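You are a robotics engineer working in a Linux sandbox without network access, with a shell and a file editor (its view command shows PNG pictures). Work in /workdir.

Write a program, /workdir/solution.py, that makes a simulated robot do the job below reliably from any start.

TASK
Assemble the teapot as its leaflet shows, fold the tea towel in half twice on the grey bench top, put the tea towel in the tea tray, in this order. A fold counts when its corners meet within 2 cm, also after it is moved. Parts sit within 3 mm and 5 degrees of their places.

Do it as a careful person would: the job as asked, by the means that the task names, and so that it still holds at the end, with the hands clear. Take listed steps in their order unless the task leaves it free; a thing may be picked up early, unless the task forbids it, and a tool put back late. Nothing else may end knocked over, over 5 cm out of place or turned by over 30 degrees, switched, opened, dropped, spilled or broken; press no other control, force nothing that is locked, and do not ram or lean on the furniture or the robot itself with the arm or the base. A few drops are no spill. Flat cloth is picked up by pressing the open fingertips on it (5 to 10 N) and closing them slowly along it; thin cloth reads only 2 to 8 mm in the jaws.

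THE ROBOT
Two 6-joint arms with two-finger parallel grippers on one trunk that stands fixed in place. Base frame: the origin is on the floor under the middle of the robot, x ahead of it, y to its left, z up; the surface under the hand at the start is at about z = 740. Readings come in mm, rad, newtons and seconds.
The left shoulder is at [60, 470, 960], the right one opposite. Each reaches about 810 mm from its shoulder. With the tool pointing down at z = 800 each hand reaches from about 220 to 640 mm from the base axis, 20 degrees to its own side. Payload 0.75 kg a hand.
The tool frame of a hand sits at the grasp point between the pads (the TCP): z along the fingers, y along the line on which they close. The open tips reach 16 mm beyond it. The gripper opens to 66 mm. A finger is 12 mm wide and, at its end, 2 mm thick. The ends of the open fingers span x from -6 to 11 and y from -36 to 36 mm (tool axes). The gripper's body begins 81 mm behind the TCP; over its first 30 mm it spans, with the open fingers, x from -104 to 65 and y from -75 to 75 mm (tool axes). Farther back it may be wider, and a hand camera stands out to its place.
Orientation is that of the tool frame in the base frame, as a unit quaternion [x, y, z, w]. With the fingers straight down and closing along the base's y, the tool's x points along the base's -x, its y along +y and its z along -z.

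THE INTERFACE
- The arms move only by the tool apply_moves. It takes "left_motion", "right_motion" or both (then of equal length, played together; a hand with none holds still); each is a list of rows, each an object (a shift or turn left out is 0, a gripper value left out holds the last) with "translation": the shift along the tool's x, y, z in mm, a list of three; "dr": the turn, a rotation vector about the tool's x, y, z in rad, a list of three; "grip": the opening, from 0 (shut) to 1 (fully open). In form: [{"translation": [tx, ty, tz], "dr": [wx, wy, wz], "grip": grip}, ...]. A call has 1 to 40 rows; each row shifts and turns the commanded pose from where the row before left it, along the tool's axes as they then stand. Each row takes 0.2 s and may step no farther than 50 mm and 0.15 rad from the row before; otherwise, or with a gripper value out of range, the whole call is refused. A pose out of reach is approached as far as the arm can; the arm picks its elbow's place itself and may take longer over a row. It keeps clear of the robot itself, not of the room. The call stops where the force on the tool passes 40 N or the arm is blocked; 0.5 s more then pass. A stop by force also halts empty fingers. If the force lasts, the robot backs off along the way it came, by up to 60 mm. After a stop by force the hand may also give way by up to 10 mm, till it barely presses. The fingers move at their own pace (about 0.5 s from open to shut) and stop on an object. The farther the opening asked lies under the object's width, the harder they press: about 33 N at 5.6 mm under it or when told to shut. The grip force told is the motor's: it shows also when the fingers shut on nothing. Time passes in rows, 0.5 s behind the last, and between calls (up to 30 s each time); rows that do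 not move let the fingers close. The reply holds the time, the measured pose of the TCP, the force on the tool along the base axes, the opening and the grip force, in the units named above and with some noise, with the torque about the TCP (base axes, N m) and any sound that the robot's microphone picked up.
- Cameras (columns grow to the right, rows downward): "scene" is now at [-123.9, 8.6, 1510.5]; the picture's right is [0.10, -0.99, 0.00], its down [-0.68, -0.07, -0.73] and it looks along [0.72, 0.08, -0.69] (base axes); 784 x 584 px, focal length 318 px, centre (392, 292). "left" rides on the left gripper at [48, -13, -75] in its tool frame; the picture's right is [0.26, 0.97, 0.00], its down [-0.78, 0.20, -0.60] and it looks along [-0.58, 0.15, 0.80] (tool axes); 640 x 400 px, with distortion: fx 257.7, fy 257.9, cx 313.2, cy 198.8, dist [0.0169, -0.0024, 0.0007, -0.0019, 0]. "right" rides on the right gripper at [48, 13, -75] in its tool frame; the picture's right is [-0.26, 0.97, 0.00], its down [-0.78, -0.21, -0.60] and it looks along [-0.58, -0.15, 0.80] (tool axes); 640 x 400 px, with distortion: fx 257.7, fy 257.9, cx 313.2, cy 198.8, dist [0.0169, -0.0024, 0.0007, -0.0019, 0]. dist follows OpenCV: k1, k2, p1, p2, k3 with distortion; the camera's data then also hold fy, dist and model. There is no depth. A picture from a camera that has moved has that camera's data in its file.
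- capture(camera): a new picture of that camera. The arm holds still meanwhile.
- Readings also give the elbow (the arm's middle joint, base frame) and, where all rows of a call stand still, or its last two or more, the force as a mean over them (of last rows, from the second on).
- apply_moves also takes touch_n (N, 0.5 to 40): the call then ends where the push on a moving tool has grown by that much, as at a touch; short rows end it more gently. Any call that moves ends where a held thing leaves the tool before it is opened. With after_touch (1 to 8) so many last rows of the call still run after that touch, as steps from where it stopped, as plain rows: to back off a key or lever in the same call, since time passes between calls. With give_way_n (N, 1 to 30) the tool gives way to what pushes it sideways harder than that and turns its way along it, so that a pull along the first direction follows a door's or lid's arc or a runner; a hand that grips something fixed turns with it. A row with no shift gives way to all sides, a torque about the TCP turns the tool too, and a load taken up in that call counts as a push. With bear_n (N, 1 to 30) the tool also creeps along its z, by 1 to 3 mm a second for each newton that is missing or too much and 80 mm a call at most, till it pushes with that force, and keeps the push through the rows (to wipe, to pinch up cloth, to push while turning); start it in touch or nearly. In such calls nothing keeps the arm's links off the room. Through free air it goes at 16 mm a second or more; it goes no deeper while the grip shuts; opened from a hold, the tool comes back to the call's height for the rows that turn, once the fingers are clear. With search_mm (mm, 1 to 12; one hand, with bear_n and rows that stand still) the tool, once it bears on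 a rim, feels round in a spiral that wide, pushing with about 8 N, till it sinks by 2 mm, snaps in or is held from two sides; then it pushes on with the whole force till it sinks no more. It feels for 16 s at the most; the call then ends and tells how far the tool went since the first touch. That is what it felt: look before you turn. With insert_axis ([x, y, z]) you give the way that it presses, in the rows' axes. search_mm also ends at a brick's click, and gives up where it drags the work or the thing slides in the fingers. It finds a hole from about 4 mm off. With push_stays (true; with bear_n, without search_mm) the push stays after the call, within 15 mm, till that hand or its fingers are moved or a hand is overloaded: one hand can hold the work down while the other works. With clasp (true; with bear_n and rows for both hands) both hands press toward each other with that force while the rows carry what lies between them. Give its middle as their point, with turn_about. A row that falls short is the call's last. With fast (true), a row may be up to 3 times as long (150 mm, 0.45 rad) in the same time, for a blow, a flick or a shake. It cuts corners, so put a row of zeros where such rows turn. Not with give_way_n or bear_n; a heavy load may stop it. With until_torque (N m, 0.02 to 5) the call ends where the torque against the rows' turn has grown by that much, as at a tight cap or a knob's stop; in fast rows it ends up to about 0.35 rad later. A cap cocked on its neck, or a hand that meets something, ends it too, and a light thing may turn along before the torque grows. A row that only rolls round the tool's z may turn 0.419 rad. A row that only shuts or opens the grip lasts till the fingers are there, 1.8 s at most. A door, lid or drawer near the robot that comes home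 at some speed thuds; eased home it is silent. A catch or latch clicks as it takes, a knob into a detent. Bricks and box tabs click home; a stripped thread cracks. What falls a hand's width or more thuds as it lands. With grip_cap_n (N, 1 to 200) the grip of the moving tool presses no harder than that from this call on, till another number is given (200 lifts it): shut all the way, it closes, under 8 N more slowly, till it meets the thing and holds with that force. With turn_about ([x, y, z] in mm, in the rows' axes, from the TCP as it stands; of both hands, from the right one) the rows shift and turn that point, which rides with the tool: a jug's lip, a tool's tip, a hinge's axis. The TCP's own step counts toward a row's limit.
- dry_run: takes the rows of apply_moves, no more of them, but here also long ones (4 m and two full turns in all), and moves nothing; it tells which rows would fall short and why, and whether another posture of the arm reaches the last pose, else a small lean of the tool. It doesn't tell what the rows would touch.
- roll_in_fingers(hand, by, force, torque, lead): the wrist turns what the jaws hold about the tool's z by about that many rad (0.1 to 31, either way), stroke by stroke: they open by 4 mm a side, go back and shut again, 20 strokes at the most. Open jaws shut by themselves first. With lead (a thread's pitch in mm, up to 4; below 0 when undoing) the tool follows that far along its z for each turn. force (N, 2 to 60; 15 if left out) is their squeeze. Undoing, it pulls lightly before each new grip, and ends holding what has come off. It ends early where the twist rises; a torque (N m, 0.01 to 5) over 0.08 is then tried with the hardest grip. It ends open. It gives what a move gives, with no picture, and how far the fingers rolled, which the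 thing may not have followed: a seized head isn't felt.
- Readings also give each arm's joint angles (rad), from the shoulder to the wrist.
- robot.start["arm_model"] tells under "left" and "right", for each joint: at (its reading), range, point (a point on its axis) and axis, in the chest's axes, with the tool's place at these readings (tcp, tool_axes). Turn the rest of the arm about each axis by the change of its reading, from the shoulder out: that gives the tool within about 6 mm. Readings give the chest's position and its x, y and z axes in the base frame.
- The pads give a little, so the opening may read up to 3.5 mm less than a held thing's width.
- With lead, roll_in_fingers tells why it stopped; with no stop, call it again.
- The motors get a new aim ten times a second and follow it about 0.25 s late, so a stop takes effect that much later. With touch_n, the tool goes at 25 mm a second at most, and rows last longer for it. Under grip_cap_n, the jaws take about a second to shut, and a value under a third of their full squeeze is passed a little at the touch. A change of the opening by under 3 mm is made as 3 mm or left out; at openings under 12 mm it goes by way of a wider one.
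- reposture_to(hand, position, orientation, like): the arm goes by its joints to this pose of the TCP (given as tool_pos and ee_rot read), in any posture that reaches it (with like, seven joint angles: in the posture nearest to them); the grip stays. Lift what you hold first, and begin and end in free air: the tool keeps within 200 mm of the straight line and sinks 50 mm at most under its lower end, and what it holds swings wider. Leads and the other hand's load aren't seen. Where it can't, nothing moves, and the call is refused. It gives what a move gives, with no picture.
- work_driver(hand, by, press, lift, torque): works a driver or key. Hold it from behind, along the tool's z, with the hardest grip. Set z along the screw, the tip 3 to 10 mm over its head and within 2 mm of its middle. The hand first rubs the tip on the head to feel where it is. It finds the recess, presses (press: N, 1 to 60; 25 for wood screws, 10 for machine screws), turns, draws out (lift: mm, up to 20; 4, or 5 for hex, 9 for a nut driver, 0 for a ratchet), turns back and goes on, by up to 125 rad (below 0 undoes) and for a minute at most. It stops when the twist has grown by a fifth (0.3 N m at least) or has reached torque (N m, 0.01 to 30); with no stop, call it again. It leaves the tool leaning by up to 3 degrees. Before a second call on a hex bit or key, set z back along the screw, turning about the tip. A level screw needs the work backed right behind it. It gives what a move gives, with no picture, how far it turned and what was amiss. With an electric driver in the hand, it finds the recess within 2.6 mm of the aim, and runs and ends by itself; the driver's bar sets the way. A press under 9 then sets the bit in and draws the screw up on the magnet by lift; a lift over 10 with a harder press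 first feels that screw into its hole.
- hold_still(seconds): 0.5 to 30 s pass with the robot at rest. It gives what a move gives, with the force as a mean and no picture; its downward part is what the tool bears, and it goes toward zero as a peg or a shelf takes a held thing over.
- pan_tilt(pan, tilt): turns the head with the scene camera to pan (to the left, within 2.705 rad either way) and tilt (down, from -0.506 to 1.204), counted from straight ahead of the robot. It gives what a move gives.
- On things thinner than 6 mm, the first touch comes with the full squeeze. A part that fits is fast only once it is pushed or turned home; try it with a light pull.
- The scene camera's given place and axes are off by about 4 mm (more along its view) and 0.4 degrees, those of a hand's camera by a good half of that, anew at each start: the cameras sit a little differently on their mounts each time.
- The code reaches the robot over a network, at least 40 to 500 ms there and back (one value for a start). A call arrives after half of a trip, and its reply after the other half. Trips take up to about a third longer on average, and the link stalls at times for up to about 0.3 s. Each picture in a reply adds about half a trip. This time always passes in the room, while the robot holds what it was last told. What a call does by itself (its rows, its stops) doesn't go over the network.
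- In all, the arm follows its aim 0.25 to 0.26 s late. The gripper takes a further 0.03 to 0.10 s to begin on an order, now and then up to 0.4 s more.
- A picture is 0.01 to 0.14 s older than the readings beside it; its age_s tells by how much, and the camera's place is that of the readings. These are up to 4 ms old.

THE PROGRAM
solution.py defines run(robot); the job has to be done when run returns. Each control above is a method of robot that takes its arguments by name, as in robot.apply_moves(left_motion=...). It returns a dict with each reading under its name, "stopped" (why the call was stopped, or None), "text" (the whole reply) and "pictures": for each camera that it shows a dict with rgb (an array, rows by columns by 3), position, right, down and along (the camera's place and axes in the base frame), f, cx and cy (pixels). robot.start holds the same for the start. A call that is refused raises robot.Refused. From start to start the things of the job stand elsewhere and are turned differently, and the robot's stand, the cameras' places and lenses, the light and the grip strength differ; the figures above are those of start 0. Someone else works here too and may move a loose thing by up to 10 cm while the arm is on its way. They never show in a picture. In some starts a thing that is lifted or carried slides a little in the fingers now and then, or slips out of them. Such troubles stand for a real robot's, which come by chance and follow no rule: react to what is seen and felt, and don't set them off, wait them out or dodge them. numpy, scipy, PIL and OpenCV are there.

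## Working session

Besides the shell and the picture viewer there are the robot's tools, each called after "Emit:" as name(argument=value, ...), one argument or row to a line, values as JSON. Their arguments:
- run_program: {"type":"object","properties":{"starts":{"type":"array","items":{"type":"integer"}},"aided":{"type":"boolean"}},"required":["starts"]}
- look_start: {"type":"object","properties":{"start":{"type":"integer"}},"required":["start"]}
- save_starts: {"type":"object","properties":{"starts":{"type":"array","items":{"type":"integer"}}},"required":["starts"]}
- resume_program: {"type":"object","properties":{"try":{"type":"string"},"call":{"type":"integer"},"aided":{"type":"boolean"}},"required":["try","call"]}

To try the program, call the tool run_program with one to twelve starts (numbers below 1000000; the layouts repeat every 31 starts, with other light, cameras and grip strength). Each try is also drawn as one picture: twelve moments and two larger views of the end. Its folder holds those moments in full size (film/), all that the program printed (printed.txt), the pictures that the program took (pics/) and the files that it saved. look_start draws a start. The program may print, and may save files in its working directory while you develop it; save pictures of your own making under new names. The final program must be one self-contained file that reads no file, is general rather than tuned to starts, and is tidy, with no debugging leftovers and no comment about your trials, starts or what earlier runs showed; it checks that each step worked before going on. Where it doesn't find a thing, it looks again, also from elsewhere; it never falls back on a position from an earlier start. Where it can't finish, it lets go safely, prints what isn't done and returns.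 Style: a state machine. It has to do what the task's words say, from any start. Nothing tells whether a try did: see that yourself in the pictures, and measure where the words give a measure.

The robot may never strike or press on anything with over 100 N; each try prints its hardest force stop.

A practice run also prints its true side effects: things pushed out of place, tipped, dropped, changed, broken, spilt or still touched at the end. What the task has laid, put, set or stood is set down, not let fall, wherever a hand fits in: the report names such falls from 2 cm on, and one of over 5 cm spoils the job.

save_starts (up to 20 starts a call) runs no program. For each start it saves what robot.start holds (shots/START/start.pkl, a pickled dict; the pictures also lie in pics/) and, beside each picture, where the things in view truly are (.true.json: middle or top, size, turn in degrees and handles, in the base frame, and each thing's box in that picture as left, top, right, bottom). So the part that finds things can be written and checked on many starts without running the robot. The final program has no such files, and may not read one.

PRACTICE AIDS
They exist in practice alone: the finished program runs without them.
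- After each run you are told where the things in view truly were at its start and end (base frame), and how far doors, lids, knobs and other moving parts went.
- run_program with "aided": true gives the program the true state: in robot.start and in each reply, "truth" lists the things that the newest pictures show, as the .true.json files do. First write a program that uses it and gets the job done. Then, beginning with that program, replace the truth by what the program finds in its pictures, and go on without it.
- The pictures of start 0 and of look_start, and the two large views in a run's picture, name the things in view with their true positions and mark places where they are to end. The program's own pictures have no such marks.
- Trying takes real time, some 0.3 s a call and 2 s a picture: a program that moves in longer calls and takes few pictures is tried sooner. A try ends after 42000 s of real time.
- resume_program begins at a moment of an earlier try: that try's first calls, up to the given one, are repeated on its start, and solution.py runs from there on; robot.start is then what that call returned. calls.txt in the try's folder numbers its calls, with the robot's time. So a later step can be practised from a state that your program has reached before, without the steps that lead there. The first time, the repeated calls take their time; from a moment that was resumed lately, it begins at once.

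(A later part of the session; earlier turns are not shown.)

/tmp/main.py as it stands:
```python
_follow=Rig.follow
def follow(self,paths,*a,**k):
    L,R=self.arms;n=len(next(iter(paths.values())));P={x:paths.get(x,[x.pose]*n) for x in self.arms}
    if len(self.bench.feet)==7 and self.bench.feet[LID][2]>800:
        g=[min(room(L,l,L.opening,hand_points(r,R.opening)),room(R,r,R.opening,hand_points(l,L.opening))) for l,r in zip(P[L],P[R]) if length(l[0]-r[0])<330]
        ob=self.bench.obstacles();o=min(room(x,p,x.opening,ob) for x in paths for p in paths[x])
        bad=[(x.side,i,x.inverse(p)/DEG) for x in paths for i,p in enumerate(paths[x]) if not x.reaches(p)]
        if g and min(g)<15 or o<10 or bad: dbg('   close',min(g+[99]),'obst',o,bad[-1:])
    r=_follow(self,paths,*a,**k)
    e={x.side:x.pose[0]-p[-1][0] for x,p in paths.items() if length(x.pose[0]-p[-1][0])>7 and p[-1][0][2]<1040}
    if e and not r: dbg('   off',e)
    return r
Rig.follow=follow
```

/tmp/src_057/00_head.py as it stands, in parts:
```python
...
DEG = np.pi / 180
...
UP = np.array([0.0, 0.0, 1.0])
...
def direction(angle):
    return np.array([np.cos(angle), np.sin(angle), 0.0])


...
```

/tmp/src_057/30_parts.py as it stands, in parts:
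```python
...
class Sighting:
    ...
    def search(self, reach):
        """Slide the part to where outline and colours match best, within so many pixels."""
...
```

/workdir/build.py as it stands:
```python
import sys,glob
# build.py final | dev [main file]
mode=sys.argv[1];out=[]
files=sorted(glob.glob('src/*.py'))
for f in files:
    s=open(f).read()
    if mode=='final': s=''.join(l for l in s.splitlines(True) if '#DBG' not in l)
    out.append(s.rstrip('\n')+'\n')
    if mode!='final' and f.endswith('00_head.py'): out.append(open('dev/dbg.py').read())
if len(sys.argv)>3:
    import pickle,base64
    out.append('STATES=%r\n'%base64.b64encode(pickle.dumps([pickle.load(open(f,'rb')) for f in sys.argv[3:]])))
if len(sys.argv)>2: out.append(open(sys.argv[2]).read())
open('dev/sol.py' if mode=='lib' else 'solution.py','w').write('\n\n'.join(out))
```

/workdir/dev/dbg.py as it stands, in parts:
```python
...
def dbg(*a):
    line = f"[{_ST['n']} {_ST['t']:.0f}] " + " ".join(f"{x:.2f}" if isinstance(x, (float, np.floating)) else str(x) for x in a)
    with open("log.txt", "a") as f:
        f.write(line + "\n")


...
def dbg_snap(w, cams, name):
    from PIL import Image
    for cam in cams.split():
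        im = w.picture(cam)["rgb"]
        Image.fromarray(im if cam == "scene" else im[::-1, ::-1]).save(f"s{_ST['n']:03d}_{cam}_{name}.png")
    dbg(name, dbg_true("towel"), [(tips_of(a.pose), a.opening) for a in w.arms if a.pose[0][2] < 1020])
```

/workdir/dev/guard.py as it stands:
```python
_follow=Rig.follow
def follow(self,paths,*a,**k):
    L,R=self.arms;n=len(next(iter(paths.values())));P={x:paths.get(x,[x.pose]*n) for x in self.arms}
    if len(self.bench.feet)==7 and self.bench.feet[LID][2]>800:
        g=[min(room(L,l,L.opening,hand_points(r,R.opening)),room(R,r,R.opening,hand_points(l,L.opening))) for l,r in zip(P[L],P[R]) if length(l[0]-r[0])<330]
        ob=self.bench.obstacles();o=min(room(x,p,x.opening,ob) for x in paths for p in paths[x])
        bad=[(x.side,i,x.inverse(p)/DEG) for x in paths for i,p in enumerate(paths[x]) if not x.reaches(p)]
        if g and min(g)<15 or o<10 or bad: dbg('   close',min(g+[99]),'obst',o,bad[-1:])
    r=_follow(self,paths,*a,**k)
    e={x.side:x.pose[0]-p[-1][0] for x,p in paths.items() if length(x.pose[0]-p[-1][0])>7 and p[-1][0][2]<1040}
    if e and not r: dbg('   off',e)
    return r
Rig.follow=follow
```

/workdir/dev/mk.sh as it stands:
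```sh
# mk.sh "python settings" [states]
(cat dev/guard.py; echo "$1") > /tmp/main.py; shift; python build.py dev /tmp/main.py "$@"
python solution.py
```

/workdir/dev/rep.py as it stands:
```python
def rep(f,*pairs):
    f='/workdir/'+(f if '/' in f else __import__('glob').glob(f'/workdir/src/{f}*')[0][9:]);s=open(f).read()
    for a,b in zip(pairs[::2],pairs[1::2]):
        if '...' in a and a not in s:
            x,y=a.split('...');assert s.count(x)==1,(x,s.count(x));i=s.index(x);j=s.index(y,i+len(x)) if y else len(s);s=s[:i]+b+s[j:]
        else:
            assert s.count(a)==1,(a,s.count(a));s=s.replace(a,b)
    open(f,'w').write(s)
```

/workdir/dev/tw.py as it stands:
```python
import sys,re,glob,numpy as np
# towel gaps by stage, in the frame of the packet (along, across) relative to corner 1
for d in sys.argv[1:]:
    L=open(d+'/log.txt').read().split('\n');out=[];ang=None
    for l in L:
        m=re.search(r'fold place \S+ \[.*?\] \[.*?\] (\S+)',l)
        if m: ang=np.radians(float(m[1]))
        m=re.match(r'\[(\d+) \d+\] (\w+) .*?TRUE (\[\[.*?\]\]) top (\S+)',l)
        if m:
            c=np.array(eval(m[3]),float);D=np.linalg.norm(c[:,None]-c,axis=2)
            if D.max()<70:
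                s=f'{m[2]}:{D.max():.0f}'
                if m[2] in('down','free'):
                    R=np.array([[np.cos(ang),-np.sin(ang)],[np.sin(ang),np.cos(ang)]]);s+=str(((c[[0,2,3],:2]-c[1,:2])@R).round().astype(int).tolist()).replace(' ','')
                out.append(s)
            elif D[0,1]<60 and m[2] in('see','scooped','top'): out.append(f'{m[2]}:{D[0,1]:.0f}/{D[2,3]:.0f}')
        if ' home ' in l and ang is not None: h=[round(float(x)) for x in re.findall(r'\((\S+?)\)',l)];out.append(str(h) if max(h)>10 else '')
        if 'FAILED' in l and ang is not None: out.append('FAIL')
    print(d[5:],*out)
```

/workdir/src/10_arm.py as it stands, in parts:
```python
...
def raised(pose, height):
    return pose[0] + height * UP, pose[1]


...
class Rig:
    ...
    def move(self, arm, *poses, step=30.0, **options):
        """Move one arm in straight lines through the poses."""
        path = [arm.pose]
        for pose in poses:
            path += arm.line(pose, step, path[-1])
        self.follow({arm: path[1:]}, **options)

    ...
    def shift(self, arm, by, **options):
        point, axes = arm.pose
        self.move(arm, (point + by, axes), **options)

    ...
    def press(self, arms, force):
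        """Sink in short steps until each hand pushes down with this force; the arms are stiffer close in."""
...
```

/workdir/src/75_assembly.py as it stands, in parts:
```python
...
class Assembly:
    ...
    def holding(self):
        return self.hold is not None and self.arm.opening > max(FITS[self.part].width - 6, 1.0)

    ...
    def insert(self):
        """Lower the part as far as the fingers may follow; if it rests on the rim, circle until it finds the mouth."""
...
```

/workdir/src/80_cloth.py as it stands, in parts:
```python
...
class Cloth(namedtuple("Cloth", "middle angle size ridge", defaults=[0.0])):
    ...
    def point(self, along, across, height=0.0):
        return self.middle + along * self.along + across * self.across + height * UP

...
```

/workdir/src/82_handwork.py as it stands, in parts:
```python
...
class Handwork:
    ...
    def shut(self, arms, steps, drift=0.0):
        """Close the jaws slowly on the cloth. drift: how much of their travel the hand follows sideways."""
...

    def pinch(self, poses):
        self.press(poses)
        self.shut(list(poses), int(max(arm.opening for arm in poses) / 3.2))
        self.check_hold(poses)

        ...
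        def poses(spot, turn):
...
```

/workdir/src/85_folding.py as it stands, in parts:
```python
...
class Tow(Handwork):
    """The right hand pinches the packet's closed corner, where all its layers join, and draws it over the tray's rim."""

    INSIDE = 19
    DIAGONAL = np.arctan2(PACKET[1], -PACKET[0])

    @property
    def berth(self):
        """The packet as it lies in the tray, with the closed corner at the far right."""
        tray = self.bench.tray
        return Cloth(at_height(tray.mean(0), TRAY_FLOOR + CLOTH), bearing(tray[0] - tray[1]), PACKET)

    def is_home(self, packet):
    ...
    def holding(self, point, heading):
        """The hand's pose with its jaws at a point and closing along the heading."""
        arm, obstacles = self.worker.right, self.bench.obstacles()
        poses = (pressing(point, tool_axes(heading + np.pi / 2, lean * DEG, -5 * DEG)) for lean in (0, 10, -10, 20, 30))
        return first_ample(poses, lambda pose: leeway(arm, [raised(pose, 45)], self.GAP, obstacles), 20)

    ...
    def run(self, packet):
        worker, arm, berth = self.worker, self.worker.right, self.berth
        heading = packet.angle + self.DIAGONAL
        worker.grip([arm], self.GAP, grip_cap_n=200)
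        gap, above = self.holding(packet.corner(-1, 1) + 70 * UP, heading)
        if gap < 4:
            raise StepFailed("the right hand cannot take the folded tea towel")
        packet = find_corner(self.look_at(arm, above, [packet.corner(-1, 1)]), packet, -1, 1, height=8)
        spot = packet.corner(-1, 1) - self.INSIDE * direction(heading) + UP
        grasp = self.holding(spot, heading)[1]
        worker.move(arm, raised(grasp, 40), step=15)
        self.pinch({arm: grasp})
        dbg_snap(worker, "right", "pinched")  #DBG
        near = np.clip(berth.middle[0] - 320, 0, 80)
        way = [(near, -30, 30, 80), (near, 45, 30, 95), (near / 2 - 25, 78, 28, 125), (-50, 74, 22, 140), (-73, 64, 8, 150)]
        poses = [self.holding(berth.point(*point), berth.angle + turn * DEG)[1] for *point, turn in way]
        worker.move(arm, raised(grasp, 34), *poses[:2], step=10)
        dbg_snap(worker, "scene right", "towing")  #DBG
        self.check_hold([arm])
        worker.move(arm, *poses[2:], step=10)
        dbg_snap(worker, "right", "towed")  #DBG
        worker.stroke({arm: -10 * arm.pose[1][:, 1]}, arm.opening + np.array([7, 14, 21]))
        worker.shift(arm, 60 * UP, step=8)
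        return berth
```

```bash
cd /workdir && python - <<'E'
import sys;sys.path.insert(0,'dev')
from rep import rep
rep('82','''    def pinch(self, poses):
        self.press(poses)
        self.shut(list(poses), int(max(arm.opening for arm in poses) / 3.2))
''','''    def pinch(self, poses, drift=0.0):
        self.press(poses)
        self.shut(list(poses), int(max(arm.opening for arm in poses) / 3.2), drift)
''')
rep('85','''    INSIDE = 19
''','''    INSIDE, DRIFT, SLANT = 19, 0.5, -5
    INSIDE, DRIFT, SLANT = ((19, 0.5, -5), (34, 0, 0), (34, 0.5, 0))[dbg_variant(3)]  #DBG
''',
'lean * DEG, -5 * DEG)) for lean in (0, 10, -10, 20, 30))','lean * DEG, self.SLANT * DEG)) for lean in (0, 10, -10, 20, 30))',
'''        self.pinch({arm: grasp})
        dbg_snap(worker, "right", "pinched")  #DBG
''','''        self.pinch({arm: grasp}, self.DRIFT)
        dbg_snap(worker, "right", "pinched")  #DBG
        worker.shift(arm, 34 * UP, step=10)
        dbg_snap(worker, "right", "lifted")  #DBG
''',
'''        poses = [self.holding(berth.point(*point), berth.angle + turn * DEG)[1] for *point, turn in way]
        worker.move(arm, raised(grasp, 34), *poses[:2], step=10)
''','''        poses = [self.holding(berth.point(*point) - (self.INSIDE - 19) / 2 * direction(berth.angle + turn * DEG), berth.angle + turn * DEG)[1] for *point, turn in way]
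        worker.move(arm, *poses[:2], step=10)
''',
'''        worker.shift(arm, 60 * UP, step=8)
''','''        worker.shift(arm, 60 * UP, step=8)
        dbg_snap(worker, "right", "loose")  #DBG
''')
open('dev/dbg.py','a').write('''

def dbg_variant(n):
    import os, re
    m = re.search(r"start(\\d+)", os.getcwd())
    k = int(m[1]) if m else int.from_bytes(os.urandom(1))
    if m: dbg("VARIANT", k % n, os.getcwd())
    return k % n
''')
E
grep -n "getcwd\|VARIANT" runs/057_start43/log.txt | head -2; python build.py lib && python dev/plan_t.py 2>&1 | cut -c1-220 | head -40; sh dev/mk.sh ""
```

```text
0 [(15, -15), (15, 10)] 31 strip place 32 [390. 126.] -90 36 fold place 14 [560.  -9.] [370.  80.] -25 0 25 20 slide [('left', 10), ('right', 10)] 10 [560.  -9.] -25 24 slide [('left', 18)] 18 [410.  45.] 114 27 17.1s
1 [(15, -15), (15, 0)] 73 strip place 46 [370. 106.] -90 36 fold place 17 [558. -65.] [410.  20.] -30 -0 32 56 slide [('left', 12), ('right', 12)] 12 [558. -65.] -30 26 slide [('right', 18)] 18 [355.  22.] 110 28 2.1s
2 [(15, -15), (15, 0)] 31 strip place 22 [390.  40.] -90 32 fold place 16 [553. -90.] [410.  10.] -35 -0 37 59 slide [('left', 10), ('right', 10)] 10 [553. -90.] -35 23 slide [('right', 19)] 19 [381. -39.] 112 39 2.0s
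3 slide [('right', 2)] 2 [408. -53.] -95 19 [(15, -15), (15, 0)] 22 strip place 17 [370. -33.] -90 38 fold place 19 [ 553. -124.] [390. -10.] -35 -0 33 40 slide [('left', 10), ('right', 10)] 10 [ 553. -124.] -35 24 slide
4 [(15, -15), (15, 0)] 41 strip place 17 [ 330. -106.] -90 31 fold place 14 [ 560. -159.] [370. -70.] -25 0 28 23 slide [('left', 11), ('right', 11)] 11 [ 560. -159.] -25 27 slide [('right', 17)] 17 [ 348. -202.] 112 17 
5 slide [('right', 2)] 2 [404.   1.] -88 6 [(15, -15), (15, 0)] 6 strip place 7 [330.  11.] -90 23 fold place 20 [ 547. -122.] [390.  10.] -40 0 32 39 slide [('left', 12), ('right', 12)] 12 [ 547. -122.] -40 20 slide [('
6 slide [('right', 2)] 2 [360.  44.] -93 -22 [(15, -25), (15, 0)] 25 strip place 37 [430.  34.] -90 30 fold place 16 [ 553. -114.] [390.   0.] -35 -0 41 39 slide [('left', 9), ('right', 9)] 9 [ 553. -114.] -35 20 slide [
7 slide [('right', 2)] 2 [452.  54.] -84 13 [(15, -25), (15, 0)] 13 strip place 16 [330.  64.] -90 31 fold place 17 [558. -65.] [410.  20.] -30 -0 44 60 slide [('left', 12), ('right', 12)] 12 [558. -65.] -30 28 slide [('
8 [(15, -15), (15, 0)] 25 strip place 28 [390.  -4.] -76 37 fold place 16 [ 553. -114.] [390.   0.] -35 -0 73 39 slide [('left', 9), ('right', 9)] 9 [ 553. -114.] -35 32 slide [('right', 19)] 19 [353. -96.] -243 16 1.8s
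9 [(15, -15), (15, 0)] 55 strip place 36 [410. -64.] -69 43 fold place 20 [ 547. -149.] [370.   0.] -40 0 38 21 slide [('left', 8), ('right', 8)] 8 [ 547. -149.] -40 35 slide [('right', 19)] 19 [ 382. -168.] 109 20 9.6s
10 [(15, -15), (15, 0)] 25 strip place 21 [390.  -4.] -90 20 fold place 16 [ 553. -114.] [390.   0.] -35 -0 81 39 slide [('left', 9), ('right', 9)] 9 [ 553. -114.] -35 19 slide [('right', 19)] 19 [353. -69.] 115 20 2.2s
11 [(15, -15), (15, 10)] 34 strip place 36 [330. 196.] -90 31 fold place 14 [560.  -9.] [370.  80.] -25 0 10 20 slide [('left', 13), ('right', 13)] 14 [560.  -9.] -25 10 slide [('left', 18)] 18 [355. 109.] 113 23 14.3s
12 slide [('right', 2)] 2 [432.  62.] -91 23 [(15, -25), (15, 0)] 23 strip place 20 [350.  72.] -90 39 fold place 16 [553. -80.] [410.  20.] -35 -0 31 59 slide [('left', 12), ('right', 12)] 12 [553. -80.] -35 24 slide [(
13 [(15, -15), (15, 0)] 34 strip place 21 [390.  48.] -83 38 fold place 17 [ 553. -104.] [390.  10.] -35 -0 32 40 slide [('left', 10), ('right', 10)] 10 [ 553. -104.] -35 24 slide [('right', 19)] 19 [375. -42.] 112 32 2.
14 [(15, -15), (15, 0)] 22 strip place 27 [390.  -4.] -76 45 fold place 16 [ 553. -114.] [390.   0.] -35 -0 67 39 slide [('left', 9), ('right', 9)] 9 [ 553. -114.] -35 31 slide [('right', 19)] 19 [ 396. -120.] 114 39 1.9
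15 slide [('right', 2)] 2 [382.  62.] -91 4 [(15, -25), (15, 0)] 20 strip place 25 [330.  62.] -90 29 fold place 17 [ 553. -104.] [390.  10.] -35 -0 33 40 slide [('left', 13), ('right', 13)] 13 [ 553. -104.] -35 4 slide 
16 [(15, -15), (15, 0)] 13 strip place 16 [390.   4.] -76 44 fold place 16 [ 553. -114.] [390.   0.] -35 -0 74 39 slide [('left', 10), ('right', 10)] 10 [ 553. -114.] -35 26 slide [('right', 18)] 18 [341. -93.] 107 16 1.
17 [(15, -15), (15, 0)] 13 strip place 39 [390.  56.] -83 36 fold place 16 [553. -80.] [410.  20.] -35 -0 31 59 slide [('left', 10), ('right', 10)] 10 [553. -80.] -35 24 slide [('right', 20)] 20 [364. -28.] -239 23 1.9s
18 [(15, -15), (15, 0)] 37 strip place 16 [370.   7.] -83 34 fold place 16 [ 553. -114.] [390.   0.] -35 -0 68 39 slide [('left', 10), ('right', 10)] 10 [ 553. -114.] -35 30 slide [('right', 18)] 18 [358. -80.] 111 23 2.
19 slide [('right', 2)] 2 [432. -38.] -91 19 [(15, -25), (15, 0)] 19 strip place 17 [410. -58.] -69 23 fold place 19 [ 553. -124.] [390. -10.] -35 -0 36 40 slide [('left', 8), ('right', 8)] 8 [ 553. -124.] -35 29 slide [
20 [(15, -15), (15, 0)] 14 strip place 20 [390. -11.] -90 34 fold place 16 [ 553. -114.] [390.   0.] -35 -0 65 39 slide [('left', 9), ('right', 9)] 9 [ 553. -114.] -35 19 slide [('right', 19)] 19 [351. -90.] 115 18 2.0s
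21 [(15, -15), (15, 0)] 20 strip place 36 [370. 124.] -90 44 fold place 15 [558. -37.] [390.  60.] -30 -0 26 40 slide [('left', 11), ('right', 11)] 11 [558. -37.] -30 26 slide [('left', 20)] 20 [368.  22.] -231 22 4.2s
22 [(15, -15), (15, 0)] 16 strip place 18 [390. -26.] -76 45 fold place 16 [ 553. -114.] [390.   0.] -35 -0 38 39 slide [('left', 9), ('right', 9)] 9 [ 553. -114.] -35 25 slide [('right', 20)] 20 [ 360. -143.] -233 16 1.
23 [(15, -15), (15, 0)] 34 strip place 19 [390.  -6.] -76 45 fold place 16 [ 553. -114.] [390.   0.] -35 -0 78 39 slide [('left', 9), ('right', 9)] 9 [ 553. -114.] -35 41 slide [('right', 19)] 19 [ 357. -136.] 114 23 1.8
24 [(15, -15), (15, 0)] 60 strip place 33 [390.  20.] -76 43 fold place 16 [ 553. -114.] [390.   0.] -35 -0 42 39 slide [('left', 10), ('right', 10)] 10 [ 553. -114.] -35 22 slide [('right', 19)] 19 [372. -77.] 115 31 1.
25 [(15, -15), (15, 0)] 50 strip place 32 [370.  90.] -83 38 fold place 16 [553. -90.] [410.  10.] -35 -0 34 59 slide [('left', 12), ('right', 12)] 12 [553. -90.] -35 28 slide [('right', 18)] 18 [389.  -8.] 105 39 1.9s
26 [(15, -15), (15, 0)] 42 strip place 41 [390.  64.] -83 38 fold place 17 [ 553. -104.] [390.  10.] -35 -0 33 40 slide [('left', 11), ('right', 11)] 11 [ 553. -104.] -35 20 slide [('right', 20)] 20 [364. -26.] -236 21 2
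27 slide [('right', 3)] 3 [444. -33.] -91 22 [(15, -25), (15, 0)] 22 strip place 24 [350. -23.] -90 39 fold place 16 [ 553. -114.] [390.   0.] -35 -0 54 39 slide [('left', 10), ('right', 10)] 10 [ 553. -114.] -35 19 slid
28 slide [('right', 2)] 2 [396. 112.] -91 16 [(15, -25), (15, 0)] 16 strip place 21 [330. 112.] -90 25 fold place 15 [553. -60.] [410.  40.] -35 -0 31 35 slide [('left', 13), ('right', 13)] 13 [553. -60.] -35 11 slide [(
29 [(15, -15), (15, 0)] 24 strip place 16 [430. -18.] -83 38 fold place 16 [ 553. -114.] [390.   0.] -35 -0 38 39 slide [('left', 8), ('right', 8)] 8 [ 553. -114.] -35 21 slide [('right', 18)] 18 [ 347. -106.] 109 20 1.9
30 [(15, -15), (15, 0)] 52 strip place 20 [390.  -6.] -76 45 fold place 16 [ 553. -114.] [390.   0.] -35 -0 93 39 slide [('left', 9), ('right', 9)] 9 [ 553. -114.] -35 34 slide [('right', 19)] 19 [ 356. -146.] -242 21 1.
```

```bash
cd /workdir && python - <<'E'
import sys;sys.path.insert(0,'dev')
from rep import rep
rep('85','''        heading = packet.angle + self.DIAGONAL
''','''        dbg("variant", self.INSIDE, self.DRIFT, self.SLANT)  #DBG
        heading = packet.angle + self.DIAGONAL
''')
E
sh dev/mk.sh ""
```

```text
(no output)
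```

Emit:
run_program(
  starts=[66,69,90,78,67,73,82,76,77,68,74,62],
  aided=true,
)

```text
start 66: the program ran to its end; ended at 1241 s after 529 calls; force stops 0; side effects: none; picture: runs/058_start66/film.png
truly, at the start (base frame, mm): teapot warmer base middle [432.0, 190.0, 746.0], turned -89.0 degrees; candle dish middle [567.0, -164.0, 746.0], turned 29.0 degrees; tealight middle [715.0, -225.0, 748.0], turned 146.0 degrees; warmer ring middle [574.0, 328.0, 762.0], turned -117.0 degrees; enamel teapot middle [272.0, 297.0, 786.0], turned -99.0 degrees; tea strainer middle [425.0, 456.0, 773.0], turned 54.0 degrees; teapot lid middle [606.0, -516.0, 756.0], turned 13.0 degrees; tea towel middle [353.0, -102.0, 741.0], its own corners [[182.0, -288.0, 741.0], [462.0, -322.0, 741.0], [516.0, 77.0, 741.0], [237.0, 110.0, 744.0]], 100% lying open; grey bench top top [550.0, -100.0, 740.0], turned -90.0 degrees; tray top [334.0, -459.0, 746.0], turned -93.0 degrees; tea tray middle [334.0, -459.0, 749.0], turned -93.0 degrees
truly, at the end (base frame, mm): teapot warmer base middle [432.0, 190.0, 746.0], turned -89.0 degrees; warmer ring middle [431.0, 191.0, 768.0], turned -138.0 degrees; enamel teapot middle [432.0, 190.0, 831.0], turned 179.0 degrees; tea strainer middle [432.0, 191.0, 855.0], turned 19.0 degrees; teapot lid middle [432.0, 191.0, 897.0], turned 110.0 degrees; tea towel middle [359.0, -456.0, 750.0], its own corners [[268.0, -377.0, 749.0], [274.0, -375.0, 747.0], [272.0, -393.0, 753.0], [262.0, -390.0, 749.0]], 28% lying open; grey bench top top [550.0, -100.0, 740.0], turned -90.0 degrees; tray top [334.0, -459.0, 746.0], turned -93.0 degrees; tea tray middle [334.0, -459.0, 749.0], turned -93.0 degrees; notched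 panel middle [460.0, 925.0, 865.0], turned -90.0 degrees; bulb holder middle [260.0, 940.0, 752.0], turned -90.0 degrees; notched panel middle [460.0, 975.0, 865.0], turned -90.0 degrees
pick_part: the tealight is not in the fingers
All done.

start 69: the program ran to its end; ended at 1023 s after 518 calls; force stops 0; side effects: none; picture: runs/058_start69/film.png
truly, at the start (base frame, mm): teapot warmer base middle [484.0, 335.0, 746.0], turned -95.0 degrees; candle dish middle [445.0, -450.0, 746.0], turned -110.0 degrees; tealight middle [609.0, -202.0, 748.0], turned -35.0 degrees; warmer ring middle [635.0, 481.0, 762.0], turned 51.0 degrees; enamel teapot middle [305.0, 406.0, 786.0], turned -93.0 degrees; tea strainer middle [662.0, 213.0, 773.0], turned -148.0 degrees; teapot lid middle [753.0, -336.0, 756.0], turned -45.0 degrees; tea towel middle [455.0, 48.0, 741.0], its own corners [[335.0, -174.0, 741.0], [614.0, -139.0, 741.0], [569.0, 261.0, 741.0], [291.0, 226.0, 744.0]], 100% lying open; grey bench top top [600.0, 50.0, 740.0], turned -90.0 degrees; tray top [382.0, -279.0, 746.0], turned -81.0 degrees; tea tray middle [382.0, -279.0, 749.0], turned -81.0 degrees
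truly, at the end (base frame, mm): teapot warmer base middle [484.0, 335.0, 746.0], turned -95.0 degrees; warmer ring middle [483.0, 335.0, 768.0], turned 37.0 degrees; enamel teapot middle [484.0, 336.0, 831.0], turned 177.0 degrees; tea strainer middle [484.0, 336.0, 855.0], turned -142.0 degrees; teapot lid middle [484.0, 336.0, 897.0], turned 32.0 degrees; tea towel middle [388.0, -278.0, 750.0], its own corners [[298.0, -207.0, 748.0], [300.0, -206.0, 747.0], [295.0, -211.0, 751.0], [285.0, -209.0, 747.0]], 27% lying open; grey bench top top [600.0, 50.0, 740.0], turned -90.0 degrees; tray top [382.0, -279.0, 746.0], turned -81.0 degrees
seat_part: stopped in row 7 (left hand): the held thing left the tool; the commanded pose is now the measured one
seat_part: stopped in row 6 (left hand): the held thing left the tool; the commanded pose is now the measured one
All done.

start 90: the program ran to its end; ended at 972 s after 504 calls; force stops 0; side effects: none; picture: runs/058_start90/film.png
truly, at the start (base frame, mm): teapot warmer base middle [443.0, 390.0, 746.0], turned -92.0 degrees; candle dish middle [600.0, -28.0, 746.0], turned -110.0 degrees; tealight middle [597.0, -396.0, 748.0], turned -1.0 degrees; warmer ring middle [582.0, 421.0, 762.0], turned -88.0 degrees; enamel teapot middle [293.0, 477.0, 786.0], turned -86.0 degrees; tea strainer middle [531.0, 545.0, 773.0], turned 100.0 degrees; teapot lid middle [699.0, -269.0, 756.0], turned 53.0 degrees; tea towel middle [399.0, 96.0, 741.0], its own corners [[251.0, -108.0, 741.0], [532.0, -111.0, 741.0], [541.0, 291.0, 741.0], [260.0, 294.0, 744.0]], 100% lying open; grey bench top top [550.0, 100.0, 740.0], turned -90.0 degrees; tray top [334.0, -227.0, 746.0], turned -81.0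 degrees; tea tray middle [334.0, -227.0, 749.0], turned -81.0 degrees; teapot leaflet middle [777.0, 189.0, 873.0], turned -82.0 degrees
truly, at the end (base frame, mm): teapot warmer base middle [443.0, 390.0, 746.0], turned -92.0 degrees; warmer ring middle [444.0, 390.0, 768.0], turned -91.0 degrees; enamel teapot middle [444.0, 389.0, 831.0], turned -180.0 degrees; tea strainer middle [444.0, 390.0, 855.0], turned 79.0 degrees; teapot lid middle [443.0, 390.0, 897.0], turned 138.0 degrees; tea towel middle [336.0, -224.0, 750.0], its own corners [[234.0, -172.0, 749.0], [238.0, -171.0, 747.0], [232.0, -179.0, 755.0], [225.0, -178.0, 747.0]], 28% lying open; grey bench top top [550.0, 100.0, 740.0], turned -90.0 degrees; tray top [334.0, -227.0, 746.0], turned -81.0 degrees
hand_over: stopped in row 5 (right hand): the held thing left the tool; the commanded pose is now the measured one
All done.

start 78: the program ran to its end; ended at 1042 s after 495 calls; force stops 0; side effects: none; picture: runs/058_start78/film.png
truly, at the start (base frame, mm): teapot warmer base middle [522.0, 301.0, 746.0], turned -57.0 degrees; candle dish middle [621.0, -113.0, 746.0], turned -37.0 degrees; tealight middle [668.0, -352.0, 748.0], turned 43.0 degrees; warmer ring middle [605.0, 514.0, 762.0], turned -173.0 degrees; enamel teapot middle [309.0, 396.0, 786.0], turned -87.0 degrees; tea strainer middle [479.0, 461.0, 773.0], turned 159.0 degrees; teapot lid middle [595.0, -461.0, 756.0], turned 149.0 degrees; tea towel middle [391.0, -21.0, 741.0], its own corners [[244.0, -226.0, 741.0], [525.0, -227.0, 741.0], [531.0, 175.0, 741.0], [250.0, 176.0, 743.0]], 100% lying open; grey bench top top [550.0, 0.0, 740.0], turned -90.0 degrees; tray top [334.0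, -352.0, 746.0], turned -98.0 degrees; tea tray middle [334.0, -352.0, 749.0], turned -98.0 degrees
truly, at the end (base frame, mm): teapot warmer base middle [522.0, 301.0, 746.0], turned -57.0 degrees; warmer ring middle [521.0, 302.0, 768.0], turned 163.0 degrees; enamel teapot middle [522.0, 301.0, 831.0], turned -180.0 degrees; tea strainer middle [522.0, 301.0, 855.0], turned 141.0 degrees; teapot lid middle [523.0, 302.0, 897.0], turned -116.0 degrees; tea towel middle [344.0, -342.0, 750.0], its own corners [[264.0, -261.0, 748.0], [268.0, -260.0, 747.0], [256.0, -268.0, 750.0], [246.0, -266.0, 747.0]], 28% lying open; grey bench top top [550.0, 0.0, 740.0], turned -90.0 degrees; tray top [334.0, -352.0, 746.0], turned -98.0 degrees
pick_part: the tealight is not where it was
All done.

start 67: the program ran to its end; ended at 1051 s after 503 calls; force stops 0; side effects: none; picture: runs/058_start67/film.png
truly, at the start (base frame, mm): teapot warmer base middle [507.0, 274.0, 746.0], turned -96.0 degrees; candle dish middle [695.0, -496.0, 746.0], turned 96.0 degrees; tealight middle [613.0, -166.0, 748.0], turned 168.0 degrees; warmer ring middle [595.0, 458.0, 762.0], turned -136.0 degrees; enamel teapot middle [345.0, 362.0, 786.0], turned -90.0 degrees; tea strainer middle [468.0, 505.0, 773.0], turned -9.0 degrees; teapot lid middle [573.0, -337.0, 756.0], turned -87.0 degrees; tea towel middle [407.0, -5.0, 741.0], its own corners [[271.0, -213.0, 753.0], [550.0, -204.0, 741.0], [538.0, 197.0, 741.0], [257.0, 185.0, 743.0]], 100% lying open; grey bench top top [600.0, 0.0, 740.0], turned -90.0 degrees; tray top [373.0, -316.0, 746.0], turned -91.0 degrees; tea tray middle [373.0, -316.0, 749.0], turned -91.0 degrees
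truly, at the end (base frame, mm): teapot warmer base middle [507.0, 274.0, 746.0], turned -96.0 degrees; warmer ring middle [507.0, 275.0, 768.0], turned -160.0 degrees; enamel teapot middle [507.0, 275.0, 831.0], turned 179.0 degrees; tea strainer middle [506.0, 275.0, 855.0], turned -38.0 degrees; teapot lid middle [506.0, 274.0, 897.0], turned 6.0 degrees; tea towel middle [369.0, -305.0, 750.0], its own corners [[266.0, -223.0, 750.0], [269.0, -222.0, 747.0], [288.0, -257.0, 752.0], [270.0, -258.0, 750.0]], 29% lying open; grey bench top top [600.0, 0.0, 740.0], turned -90.0 degrees; tray top [373.0, -316.0, 746.0], turned -91.0 degrees
pick_part: the lid is not where it was
All done.

start 73: the program ran to its end; ended at 1034 s after 487 calls; force stops 0; side effects: none; picture: runs/058_start73/film.png
truly, at the start (base frame, mm): teapot warmer base middle [525.0, 490.0, 746.0], turned -65.0 degrees; candle dish middle [544.0, -56.0, 746.0], turned -173.0 degrees; tealight middle [623.0, 127.0, 748.0], turned 75.0 degrees; warmer ring middle [615.0, 712.0, 762.0], turned 11.0 degrees; enamel teapot middle [253.0, 528.0, 786.0], turned 76.0 degrees; tea strainer middle [481.0, 635.0, 773.0], turned 27.0 degrees; teapot lid middle [471.0, -335.0, 756.0], turned -98.0 degrees; tea towel middle [385.0, 201.0, 741.0], its own corners [[236.0, -4.0, 742.0], [518.0, -6.0, 741.0], [527.0, 397.0, 741.0], [245.0, 399.0, 744.0]], 100% lying open; grey bench top top [550.0, 200.0, 740.0], turned -90.0 degrees; tray top [335.0, -148.0, 746.0], turned -92.0 degrees
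truly, at the end (base frame, mm): teapot warmer base middle [525.0, 490.0, 746.0], turned -65.0 degrees; warmer ring middle [526.0, 490.0, 768.0], turned -40.0 degrees; enamel teapot middle [526.0, 491.0, 831.0], turned -2.0 degrees; tea strainer middle [526.0, 491.0, 855.0], turned 8.0 degrees; teapot lid middle [526.0, 492.0, 897.0], turned -3.0 degrees; tea towel middle [348.0, -137.0, 750.0], its own corners [[246.0, -58.0, 750.0], [251.0, -57.0, 747.0], [266.0, -86.0, 752.0], [250.0, -84.0, 750.0]], 29% lying open; grey bench top top [550.0, 200.0, 740.0], turned -90.0 degrees; tray top [335.0, -148.0, 746.0], turned -92.0 degrees
survey: a hand's camera saw too few parts to calibrate its arm
All done.

start 82: the program ran to its end; ended at 1032 s after 518 calls; force stops 0; side effects: none; picture: runs/058_start82/film.png
truly, at the start (base frame, mm): teapot warmer base middle [485.0, 288.0, 746.0], turned -86.0 degrees; candle dish middle [571.0, -536.0, 746.0], turned 150.0 degrees; tealight middle [604.0, -372.0, 748.0], turned 16.0 degrees; warmer ring middle [521.0, 502.0, 762.0], turned 143.0 degrees; enamel teapot middle [333.0, 326.0, 786.0], turned -85.0 degrees; tea strainer middle [612.0, 244.0, 773.0], turned 35.0 degrees; teapot lid middle [664.0, -139.0, 756.0], turned 142.0 degrees; tea towel middle [402.0, 4.0, 741.0], its own corners [[284.0, -219.0, 742.0], [563.0, -182.0, 741.0], [514.0, 218.0, 741.0], [236.0, 180.0, 743.0]], 100% lying open; grey bench top top [600.0, 0.0, 740.0], turned -90.0 degrees; tray top [380.0, -347.0, 746.0], turned -90.0 degrees; tea tray middle [380.0, -347.0, 749.0], turned -90.0 degrees
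truly, at the end (base frame, mm): teapot warmer base middle [485.0, 288.0, 746.0], turned -86.0 degrees; warmer ring middle [483.0, 288.0, 768.0], turned 117.0 degrees; enamel teapot middle [485.0, 288.0, 831.0], turned -179.0 degrees; tea strainer middle [484.0, 289.0, 855.0], turned 34.0 degrees; teapot lid middle [484.0, 289.0, 897.0], turned -151.0 degrees; tea towel middle [381.0, -342.0, 750.0], its own corners [[278.0, -261.0, 749.0], [283.0, -259.0, 747.0], [295.0, -294.0, 752.0], [286.0, -295.0, 750.0]], 30% lying open; grey bench top top [600.0, 0.0, 740.0], turned -90.0 degrees; tray top [380.0, -347.0, 746.0], turned -90.0 degrees
hand_over: stopped in row 4 (right hand): the held thing left the tool; the commanded pose is now the measured one
All done.

start 76: the program ran to its end; ended at 958 s after 490 calls; force stops 0; side effects: none; picture: runs/058_start76/film.png
truly, at the start (base frame, mm): teapot warmer base middle [594.0, 262.0, 746.0], turned -177.0 degrees; candle dish middle [656.0, -136.0, 746.0], turned 19.0 degrees; tealight middle [759.0, -390.0, 748.0], turned 161.0 degrees; warmer ring middle [571.0, 498.0, 762.0], turned -63.0 degrees; enamel teapot middle [326.0, 302.0, 786.0], turned -80.0 degrees; tea strainer middle [425.0, 519.0, 773.0], turned -10.0 degrees; teapot lid middle [640.0, -254.0, 756.0], turned -170.0 degrees; tea towel middle [435.0, -49.0, 741.0], its own corners [[286.0, -254.0, 742.0], [568.0, -256.0, 741.0], [577.0, 147.0, 741.0], [295.0, 149.0, 744.0]], 100% lying open; grey bench top top [600.0, -50.0, 740.0], turned -90.0 degrees; tray top [421.0, -378.0, 746.0], turned -91.0 degrees; tea tray middle [421.0, -378.0, 749.0], turned -91.0 degrees
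truly, at the end (base frame, mm): teapot warmer base middle [594.0, 262.0, 746.0], turned -177.0 degrees; warmer ring middle [593.0, 262.0, 768.0], turned -85.0 degrees; enamel teapot middle [594.0, 262.0, 831.0], turned 180.0 degrees; tea strainer middle [594.0, 261.0, 855.0], turned -38.0 degrees; teapot lid middle [595.0, 261.0, 897.0], turned -99.0 degrees; tea towel middle [411.0, -377.0, 750.0], its own corners [[319.0, -285.0, 749.0], [325.0, -284.0, 747.0], [339.0, -315.0, 752.0], [321.0, -311.0, 750.0]], 29% lying open; grey bench top top [600.0, -50.0, 740.0], turned -90.0 degrees; tray top [421.0, -378.0, 746.0], turned -91.0 degrees
All done.

start 77: the program ran to its end; ended at 1082 s after 548 calls; force stops 0; side effects: none; picture: runs/058_start77/film.png
truly, at the start (base frame, mm): teapot warmer base middle [439.0, 345.0, 746.0], turned -5.0 degrees; candle dish middle [554.0, -118.0, 746.0], turned 101.0 degrees; tealight middle [561.0, -231.0, 748.0], turned 138.0 degrees; warmer ring middle [544.0, 502.0, 762.0], turned -105.0 degrees; enamel teapot middle [257.0, 368.0, 786.0], turned -88.0 degrees; tea strainer middle [397.0, 517.0, 773.0], turned -123.0 degrees; teapot lid middle [634.0, -397.0, 756.0], turned -74.0 degrees; tea towel middle [385.0, 51.0, 741.0], its own corners [[236.0, -154.0, 742.0], [518.0, -156.0, 741.0], [527.0, 247.0, 741.0], [245.0, 249.0, 744.0]], 100% lying open; grey bench top top [550.0, 50.0, 740.0], turned -90.0 degrees; tray top [341.0, -276.0, 746.0], turned -84.0 degrees; tea tray middle [341.0, -276.0, 749.0], turned -84.0 degrees
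truly, at the end (base frame, mm): teapot warmer base middle [497.0, 383.0, 746.0], turned -3.0 degrees; warmer ring middle [498.0, 383.0, 768.0], turned -116.0 degrees; enamel teapot middle [497.0, 384.0, 831.0], turned 180.0 degrees; tea strainer middle [497.0, 383.0, 855.0], turned -137.0 degrees; teapot lid middle [498.0, 383.0, 897.0], turned 30.0 degrees; tea towel middle [337.0, -260.0, 750.0], its own corners [[219.0, -196.0, 760.0], [225.0, -193.0, 759.0], [255.0, -238.0, 765.0], [230.0, -242.0, 750.0]], 31% lying open; grey bench top top [550.0, 50.0, 740.0], turned -90.0 degrees; tray top [341.0, -276.0, 746.0], turned -84.0 degrees
All done.

start 68: the program ran to its end; ended at 1116 s after 577 calls; force stops 1, the hardest at 40 N; side effects: none; picture: runs/058_start68/film.png
truly, at the start (base frame, mm): teapot warmer base middle [426.0, 329.0, 746.0], turned -95.0 degrees; candle dish middle [567.0, 147.0, 746.0], turned -4.0 degrees; tealight middle [711.0, -345.0, 748.0], turned -1.0 degrees; warmer ring middle [479.0, 557.0, 762.0], turned 120.0 degrees; enamel teapot middle [267.0, 407.0, 786.0], turned -97.0 degrees; tea strainer middle [553.0, 311.0, 773.0], turned 21.0 degrees; teapot lid middle [692.0, -156.0, 756.0], turned 58.0 degrees; tea towel middle [364.0, 69.0, 741.0], its own corners [[209.0, -131.0, 741.0], [490.0, -142.0, 741.0], [512.0, 260.0, 741.0], [231.0, 271.0, 744.0]], 100% lying open; grey bench top top [550.0, 50.0, 740.0], turned -90.0 degrees; tray top [354.0, -297.0, 746.0], turned -93.0 degrees; tea tray middle [354.0, -297.0, 749.0], turned -93.0 degrees
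truly, at the end (base frame, mm): teapot warmer base middle [426.0, 329.0, 746.0], turned -95.0 degrees; warmer ring middle [426.0, 328.0, 768.0], turned 98.0 degrees; enamel teapot middle [427.0, 329.0, 831.0], turned 179.0 degrees; tea strainer middle [426.0, 329.0, 855.0], turned 15.0 degrees; teapot lid middle [426.0, 329.0, 897.0], turned 136.0 degrees; tea towel middle [352.0, -288.0, 750.0], its own corners [[252.0, -205.0, 749.0], [256.0, -203.0, 747.0], [273.0, -234.0, 752.0], [257.0, -235.0, 750.0]], 30% lying open; grey bench top top [550.0, 50.0, 740.0], turned -90.0 degrees; tray top [354.0, -297.0, 746.0], turned -93.0 degrees
survey: stopped in row 12 (left hand): the force on the tool passed its limit at 40 N (the readings are from after the stop); the commanded pose is now the measured one
seat_part: stopped in row 6 (left hand): the held thing left the tool; the commanded pose is now the measured one
All done.

start 74: the program ran to its end; ended at 1160 s after 458 calls; force stops 0; side effects: none; picture: runs/058_start74/film.png
truly, at the start (base frame, mm): teapot warmer base middle [492.0, 349.0, 746.0], turned -116.0 degrees; candle dish middle [615.0, 22.0, 746.0], turned -83.0 degrees; tealight middle [616.0, -94.0, 748.0], turned 94.0 degrees; warmer ring middle [566.0, 573.0, 762.0], turned -157.0 degrees; enamel teapot middle [322.0, 425.0, 786.0], turned -91.0 degrees; tea strainer middle [452.0, 526.0, 773.0], turned -83.0 degrees; teapot lid middle [664.0, -460.0, 756.0], turned 72.0 degrees; tea towel middle [435.0, 51.0, 741.0], its own corners [[286.0, -154.0, 742.0], [568.0, -156.0, 741.0], [577.0, 247.0, 741.0], [295.0, 249.0, 744.0]], 100% lying open; grey bench top top [600.0, 50.0, 740.0], turned -90.0 degrees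; tray top [375.0, -272.0, 746.0], turned -87.0 degrees; tea tray middle [375.0, -272.0, 749.0], turned -87.0 degrees
truly, at the end (base frame, mm): teapot warmer base middle [492.0, 349.0, 746.0], turned -116.0 degrees; warmer ring middle [492.0, 350.0, 768.0], turned 176.0 degrees; enamel teapot middle [493.0, 350.0, 831.0], turned 179.0 degrees; tea strainer middle [493.0, 350.0, 855.0], turned -107.0 degrees; teapot lid middle [492.0, 350.0, 897.0], turned 172.0 degrees; tea towel middle [375.0, -262.0, 750.0], its own corners [[267.0, -187.0, 756.0], [271.0, -185.0, 755.0], [286.0, -225.0, 752.0], [272.0, -226.0, 750.0]], 30% lying open; grey bench top top [600.0, 50.0, 740.0], turned -90.0 degrees; tray top [375.0, -272.0, 746.0], turned -87.0 degrees
All done.

start 62: the program ran to its end; ended at 1001 s after 493 calls; force stops 0; side effects: none; picture: runs/058_start62/film.png
truly, at the start (base frame, mm): teapot warmer base middle [519.0, 439.0, 746.0], turned -9.0 degrees; candle dish middle [668.0, -109.0, 746.0], turned -111.0 degrees; tealight middle [694.0, -316.0, 748.0], turned 129.0 degrees; warmer ring middle [609.0, 590.0, 762.0], turned -161.0 degrees; enamel teapot middle [327.0, 484.0, 786.0], turned -103.0 degrees; tea strainer middle [490.0, 689.0, 773.0], turned -99.0 degrees; teapot lid middle [632.0, 94.0, 756.0], turned 110.0 degrees; tea towel middle [435.0, 151.0, 741.0], its own corners [[286.0, -54.0, 742.0], [568.0, -56.0, 741.0], [577.0, 347.0, 741.0], [295.0, 349.0, 744.0]], 100% lying open; grey bench top top [600.0, 150.0, 740.0], turned -90.0 degrees; tray top [435.0, -213.0, 746.0], turned -91.0 degrees
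truly, at the end (base frame, mm): teapot warmer base middle [519.0, 439.0, 746.0], turned -9.0 degrees; warmer ring middle [518.0, 439.0, 768.0], turned -175.0 degrees; enamel teapot middle [519.0, 439.0, 831.0], turned -180.0 degrees; tea strainer middle [519.0, 440.0, 855.0], turned -130.0 degrees; teapot lid middle [519.0, 439.0, 897.0], turned 139.0 degrees; tea towel middle [432.0, -206.0, 750.0], its own corners [[329.0, -127.0, 750.0], [332.0, -126.0, 747.0], [351.0, -156.0, 754.0], [336.0, -154.0, 750.0]], 29% lying open; grey bench top top [600.0, 150.0, 740.0], turned -90.0 degrees; tray top [435.0, -213.0, 746.0], turned -91.0 degrees
pick_part: stopped in row 3 (left hand): the held thing left the tool; the commanded pose is now the measured one
All done.
```

```bash
cd /workdir; python dev/tw.py runs/058_start* | cut -c1-260; python dev/tw3.py runs/058_start*; grep -h " variant " runs/058_start*/log.txt | cut -d' ' -f4- | tr '\n' ';'
```

```text
058_start62 see:6/10 see:7/11 scooped:5/10 top:5/12 down:36[[4,-2],[-4,-2],[3,5]] low:36 open:29 free:15[[4,-2],[13,-6],[14,-6]] see:15 see:15 shut:15 pinched:15 lifted:15 towing:35 towed:34 loose:33 see:33 [27, 17, 16, 8] see:37 [30, 30, 36, 32]
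058_start66 see:7/11 see:7/11 see:7/11 see:7/11 see:7/11 scooped:8/7 top:9/9 down:47[[9,0],[-8,11],[-10,9]] low:47 open:28 free:19[[9,0],[15,2],[19,1]] see:19 see:18 shut:18 pinched:18 lifted:19 towing:17 towed:19 loose:19 see:19 [36, 14, 7, 12] see:19 [14, 27
058_start67 see:7/10 see:6/10 scooped:6/6 top:5/10 down:47[[4,-4],[-15,-1],[-12,-1]] low:47 open:32 free:18[[3,-4],[15,-5],[18,-5]] see:18 see:18 see:18 shut:18 pinched:18 lifted:17 towing:36 towed:38 loose:37 see:37 [19, 7, 15, 2] see:41 [27, 27, 33, 35]
058_start68 see:7/11 see:7/12 scooped:7/29 scooped:7/8 top:7/8 down:46[[6,0],[-10,7],[-7,7]] low:46 open:35 free:20[[6,0],[18,2],[20,-2]] see:20 see:18 shut:19 pinched:19 lifted:19 towing:37 towed:34 loose:32 see:32 [16, 4, 18, 5] see:36 [26, 30, 36, 30]
058_start69 see:6/9 see:6/9 see:6/9 scooped:4/8 top:5/9 down:49[[3,-2],[-14,1],[-10,3]] low:49 open:28 free:18[[3,-3],[13,-5],[17,-5]] see:18 see:17 shut:17 pinched:17 lifted:17 towing:14 towed:16 loose:15 see:15 [15, 20, 31, 10]
058_start73 see:8/10 see:8/11 scooped:7/7 top:7/11 down:42[[4,-5],[-15,-5],[-12,-2]] low:42 open:26 free:26[[4,-5],[12,0],[13,-2]] see:17 see:16 shut:15 pinched:15 lifted:17 towing:34 towed:35 loose:34 see:34 [14, -20, 12, 2] see:34 [27, 25, 36, 32]
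058_start74 see:7/10 see:7/10 scooped:5/7 top:6/10 down:50[[5,-2],[-13,-1],[-7,1]] low:50 open:33 free:18[[5,-2],[14,-10],[16,-9]] see:18 see:19 see:19 shut:18 pinched:18 lifted:18 towing:44 towed:43 loose:43 see:43 [25, 20, 18, 7] see:43 [30, 29, 35, 33]
058_start76 see:6/10 see:8/11 scooped:7/10 top:7/8 down:37[[7,-1],[-20,-4],[-18,-9]] low:36 open:24 free:15[[7,-1],[-1,-8],[10,-10]] see:15 see:14 shut:14 pinched:14 lifted:15 towing:35 towed:37 loose:36 see:36 [33, 26, 23, 22]
058_start77 see:7/10 see:7/10 scooped:7/7 scooped:8/29 top:9/27 down:46[[8,-1],[-24,9],[-4,12]] low:46 open:45 free:27[[8,-1],[19,5],[24,1]] see:27 see:27 see:27 shut:25 pinched:25 lifted:25 towing:55 towed:59 loose:58 see:58 [8, -11, 18, -9] see:56 [33, 23, 2
058_start78 see:6/11 see:7/10 scooped:7/6 top:6/9 down:46[[6,-1],[-15,3],[-11,3]] low:46 open:35 free:20[[6,-1],[12,0],[20,-1]] see:20 see:20 see:21 shut:22 pinched:22 lifted:22 towing:20 towed:23 loose:23 see:23 [5, 6, 28, 0] see:23 [22, 24, 42, 24]
058_start82 see:6/9 see:7/10 scooped:7/7 top:7/9 down:47[[6,-1],[-15,6],[-12,5]] low:47 open:45 free:20[[6,0],[16,-1],[20,-1]] see:20 see:20 see:20 shut:20 pinched:20 lifted:16 towing:35 towed:34 loose:34 see:34 [24, 24, 22, 8] see:37 [27, 32, 34, 28]
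058_start90 see:8/11 see:8/11 scooped:7/9 top:7/11 down:42[[6,-3],[-11,-2],[-7,1]] low:42 open:28 free:19[[7,-3],[15,-5],[17,-7]] see:19 see:18 shut:19 pinched:19 lifted:18 towing:12 towed:15 loose:15 see:15 [4, 13, 35, 4] see:15 [36, 27, 26, 30]
058_start62 pre[[5,-1],[14,-6],[13,-6]] w4.8 pinche[[0,-1],[0,0],[-2,3]]113 lifted[[0,-1],[1,1],[-7,4]]112 towing[[-1,1],[-16,28],[-30,31]]110 towed[[-1,3],[-15,30],[-30,33]]171 loose[[-1,3],[-13,29],[-28,33]]172 see[[-1,3],[-13,29],[-28,33]] =33
058_start66 pre[[9,0],[18,3],[14,4]] w3.8 pinche[[-1,0],[-1,1],[-1,3]]109 lifted[[0,1],[0,2],[-3,3]]109 towing[[-4,2],[-11,10],[-15,9]]116 towed[[-3,2],[-7,12],[-15,14]]163 loose[[-2,2],[-6,12],[-12,13]]164 see[[-2,2],[-6,12],[-12,13]] =19
058_start67 pre[[3,-3],[18,-3],[15,-2]] w8.4 pinche[[0,0],[0,0],[-1,0]]105 lifted[[0,0],[0,2],[-12,2]]105 towing[[-1,1],[-19,27],[-35,27]]111 towed[[0,6],[-16,33],[-32,32]]166 loose[[0,6],[-15,32],[-31,31]]167 see[[0,6],[-15,32],[-31,31]] =37
058_start68 pre[[6,0],[18,-2],[17,1]] w2.5 pinche[[0,0],[1,3],[-3,2]]109 lifted[[0,0],[1,3],[-6,2]]108 towing[[-2,0],[-21,30],[-38,25]]113 towed[[-2,4],[-18,29],[-35,25]]163 loose[[-2,4],[-17,28],[-33,23]]164 see[[-2,4],[-17,28],[-33,23]] =32
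058_start69 pre[[3,-3],[16,-6],[12,-5]] w4.4 pinche[[0,1],[1,5],[0,6]]116 lifted[[0,1],[0,6],[-2,7]]115 towing[[-2,4],[-3,11],[-9,11]]121 towed[[-2,5],[-1,10],[-8,12]]178 loose[[-1,4],[-1,9],[-7,10]]179 see[[-1,4],[-1,9],[-7,10]] =15
058_start73 pre[[4,-4],[13,-9],[10,-7]] w2.9 pinche[[1,0],[3,7],[-6,9]]111 lifted[[1,0],[2,7],[-12,8]]111 towing[[-2,2],[-15,30],[-30,29]]112 towed[[-1,4],[-12,36],[-28,36]]151 loose[[-1,4],[-11,36],[-26,36]]152 see[[-1,4],[-11,36],[-26,36]] =34
058_start74 pre[[6,-2],[19,-2],[15,0]] w2.9 pinche[[-1,0],[-1,2],[-6,1]]119 lifted[[-1,1],[-1,3],[-10,3]]117 towing[[-3,1],[-19,41],[-30,39]]122 towed[[-2,4],[-16,41],[-27,39]]176 loose[[-2,4],[-14,41],[-25,40]]177 see[[-2,4],[-14,41],[-25,40]] =43
058_start76 pre[[7,0],[11,-8],[0,-7]] w3.2 pinche[[1,0],[2,4],[-2,6]]112 lifted[[1,0],[1,4],[-4,7]]112 towing[[-1,0],[-11,31],[-19,32]]112 towed[[-1,1],[-11,35],[-20,36]]173 loose[[-1,1],[-10,35],[-18,36]]174 see[[-1,1],[-10,35],[-18,36]] =36
058_start77 pre[[8,0],[23,4],[16,10]] w5.4 pinche[[0,0],[0,1],[0,-1]]118 lifted[[0,0],[1,2],[-5,0]]116 towing[[-2,-2],[-17,44],[-31,39]]121 towed[[-4,2],[-16,48],[-35,44]]163 loose[[-3,1],[-15,48],[-33,45]]164 see[[-3,1],[-15,48],[-33,45]] =58
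058_start78 pre[[6,0],[21,0],[12,0]] w2.8 pinche[[-1,0],[0,6],[0,7]]103 lifted[[0,0],[0,6],[0,7]]102 towing[[-3,1],[-3,9],[-4,9]]107 towed[[-1,2],[2,6],[1,7]]153 loose[[-1,2],[2,6],[1,7]]155 see[[-1,2],[2,6],[1,7]] =23
058_start82 pre[[6,-1],[20,1],[15,2]] w3.0 pinche[[1,0],[0,0],[-2,1]]110 lifted[[1,0],[-5,5],[-8,4]]110 towing[[-2,1],[-22,29],[-28,28]]117 towed[[-1,4],[-19,31],[-24,30]]174 loose[[-2,4],[-20,31],[-24,30]]174 see[[-2,4],[-20,31],[-24,30]] =34
058_start90 pre[[6,-2],[17,-8],[14,-5]] w3.1 pinche[[0,0],[2,6],[-1,7]]127 lifted[[-1,-1],[1,6],[-2,7]]126 towing[[-3,1],[-5,12],[-12,10]]125 towed[[-2,2],[-2,12],[-8,13]]174 loose[[-2,2],[-3,13],[-8,12]]176 see[[-2,2],[-3,13],[-8,12]] =15
34 0.50 0;19 0.50 -5;34 0 0;34 0.50 0;19 0.50 -5;34 0 0;34 0.50 0;34 0 0;34 0.50 0;19 0.50 -5;34 0 0;19 0.50 -5;
```

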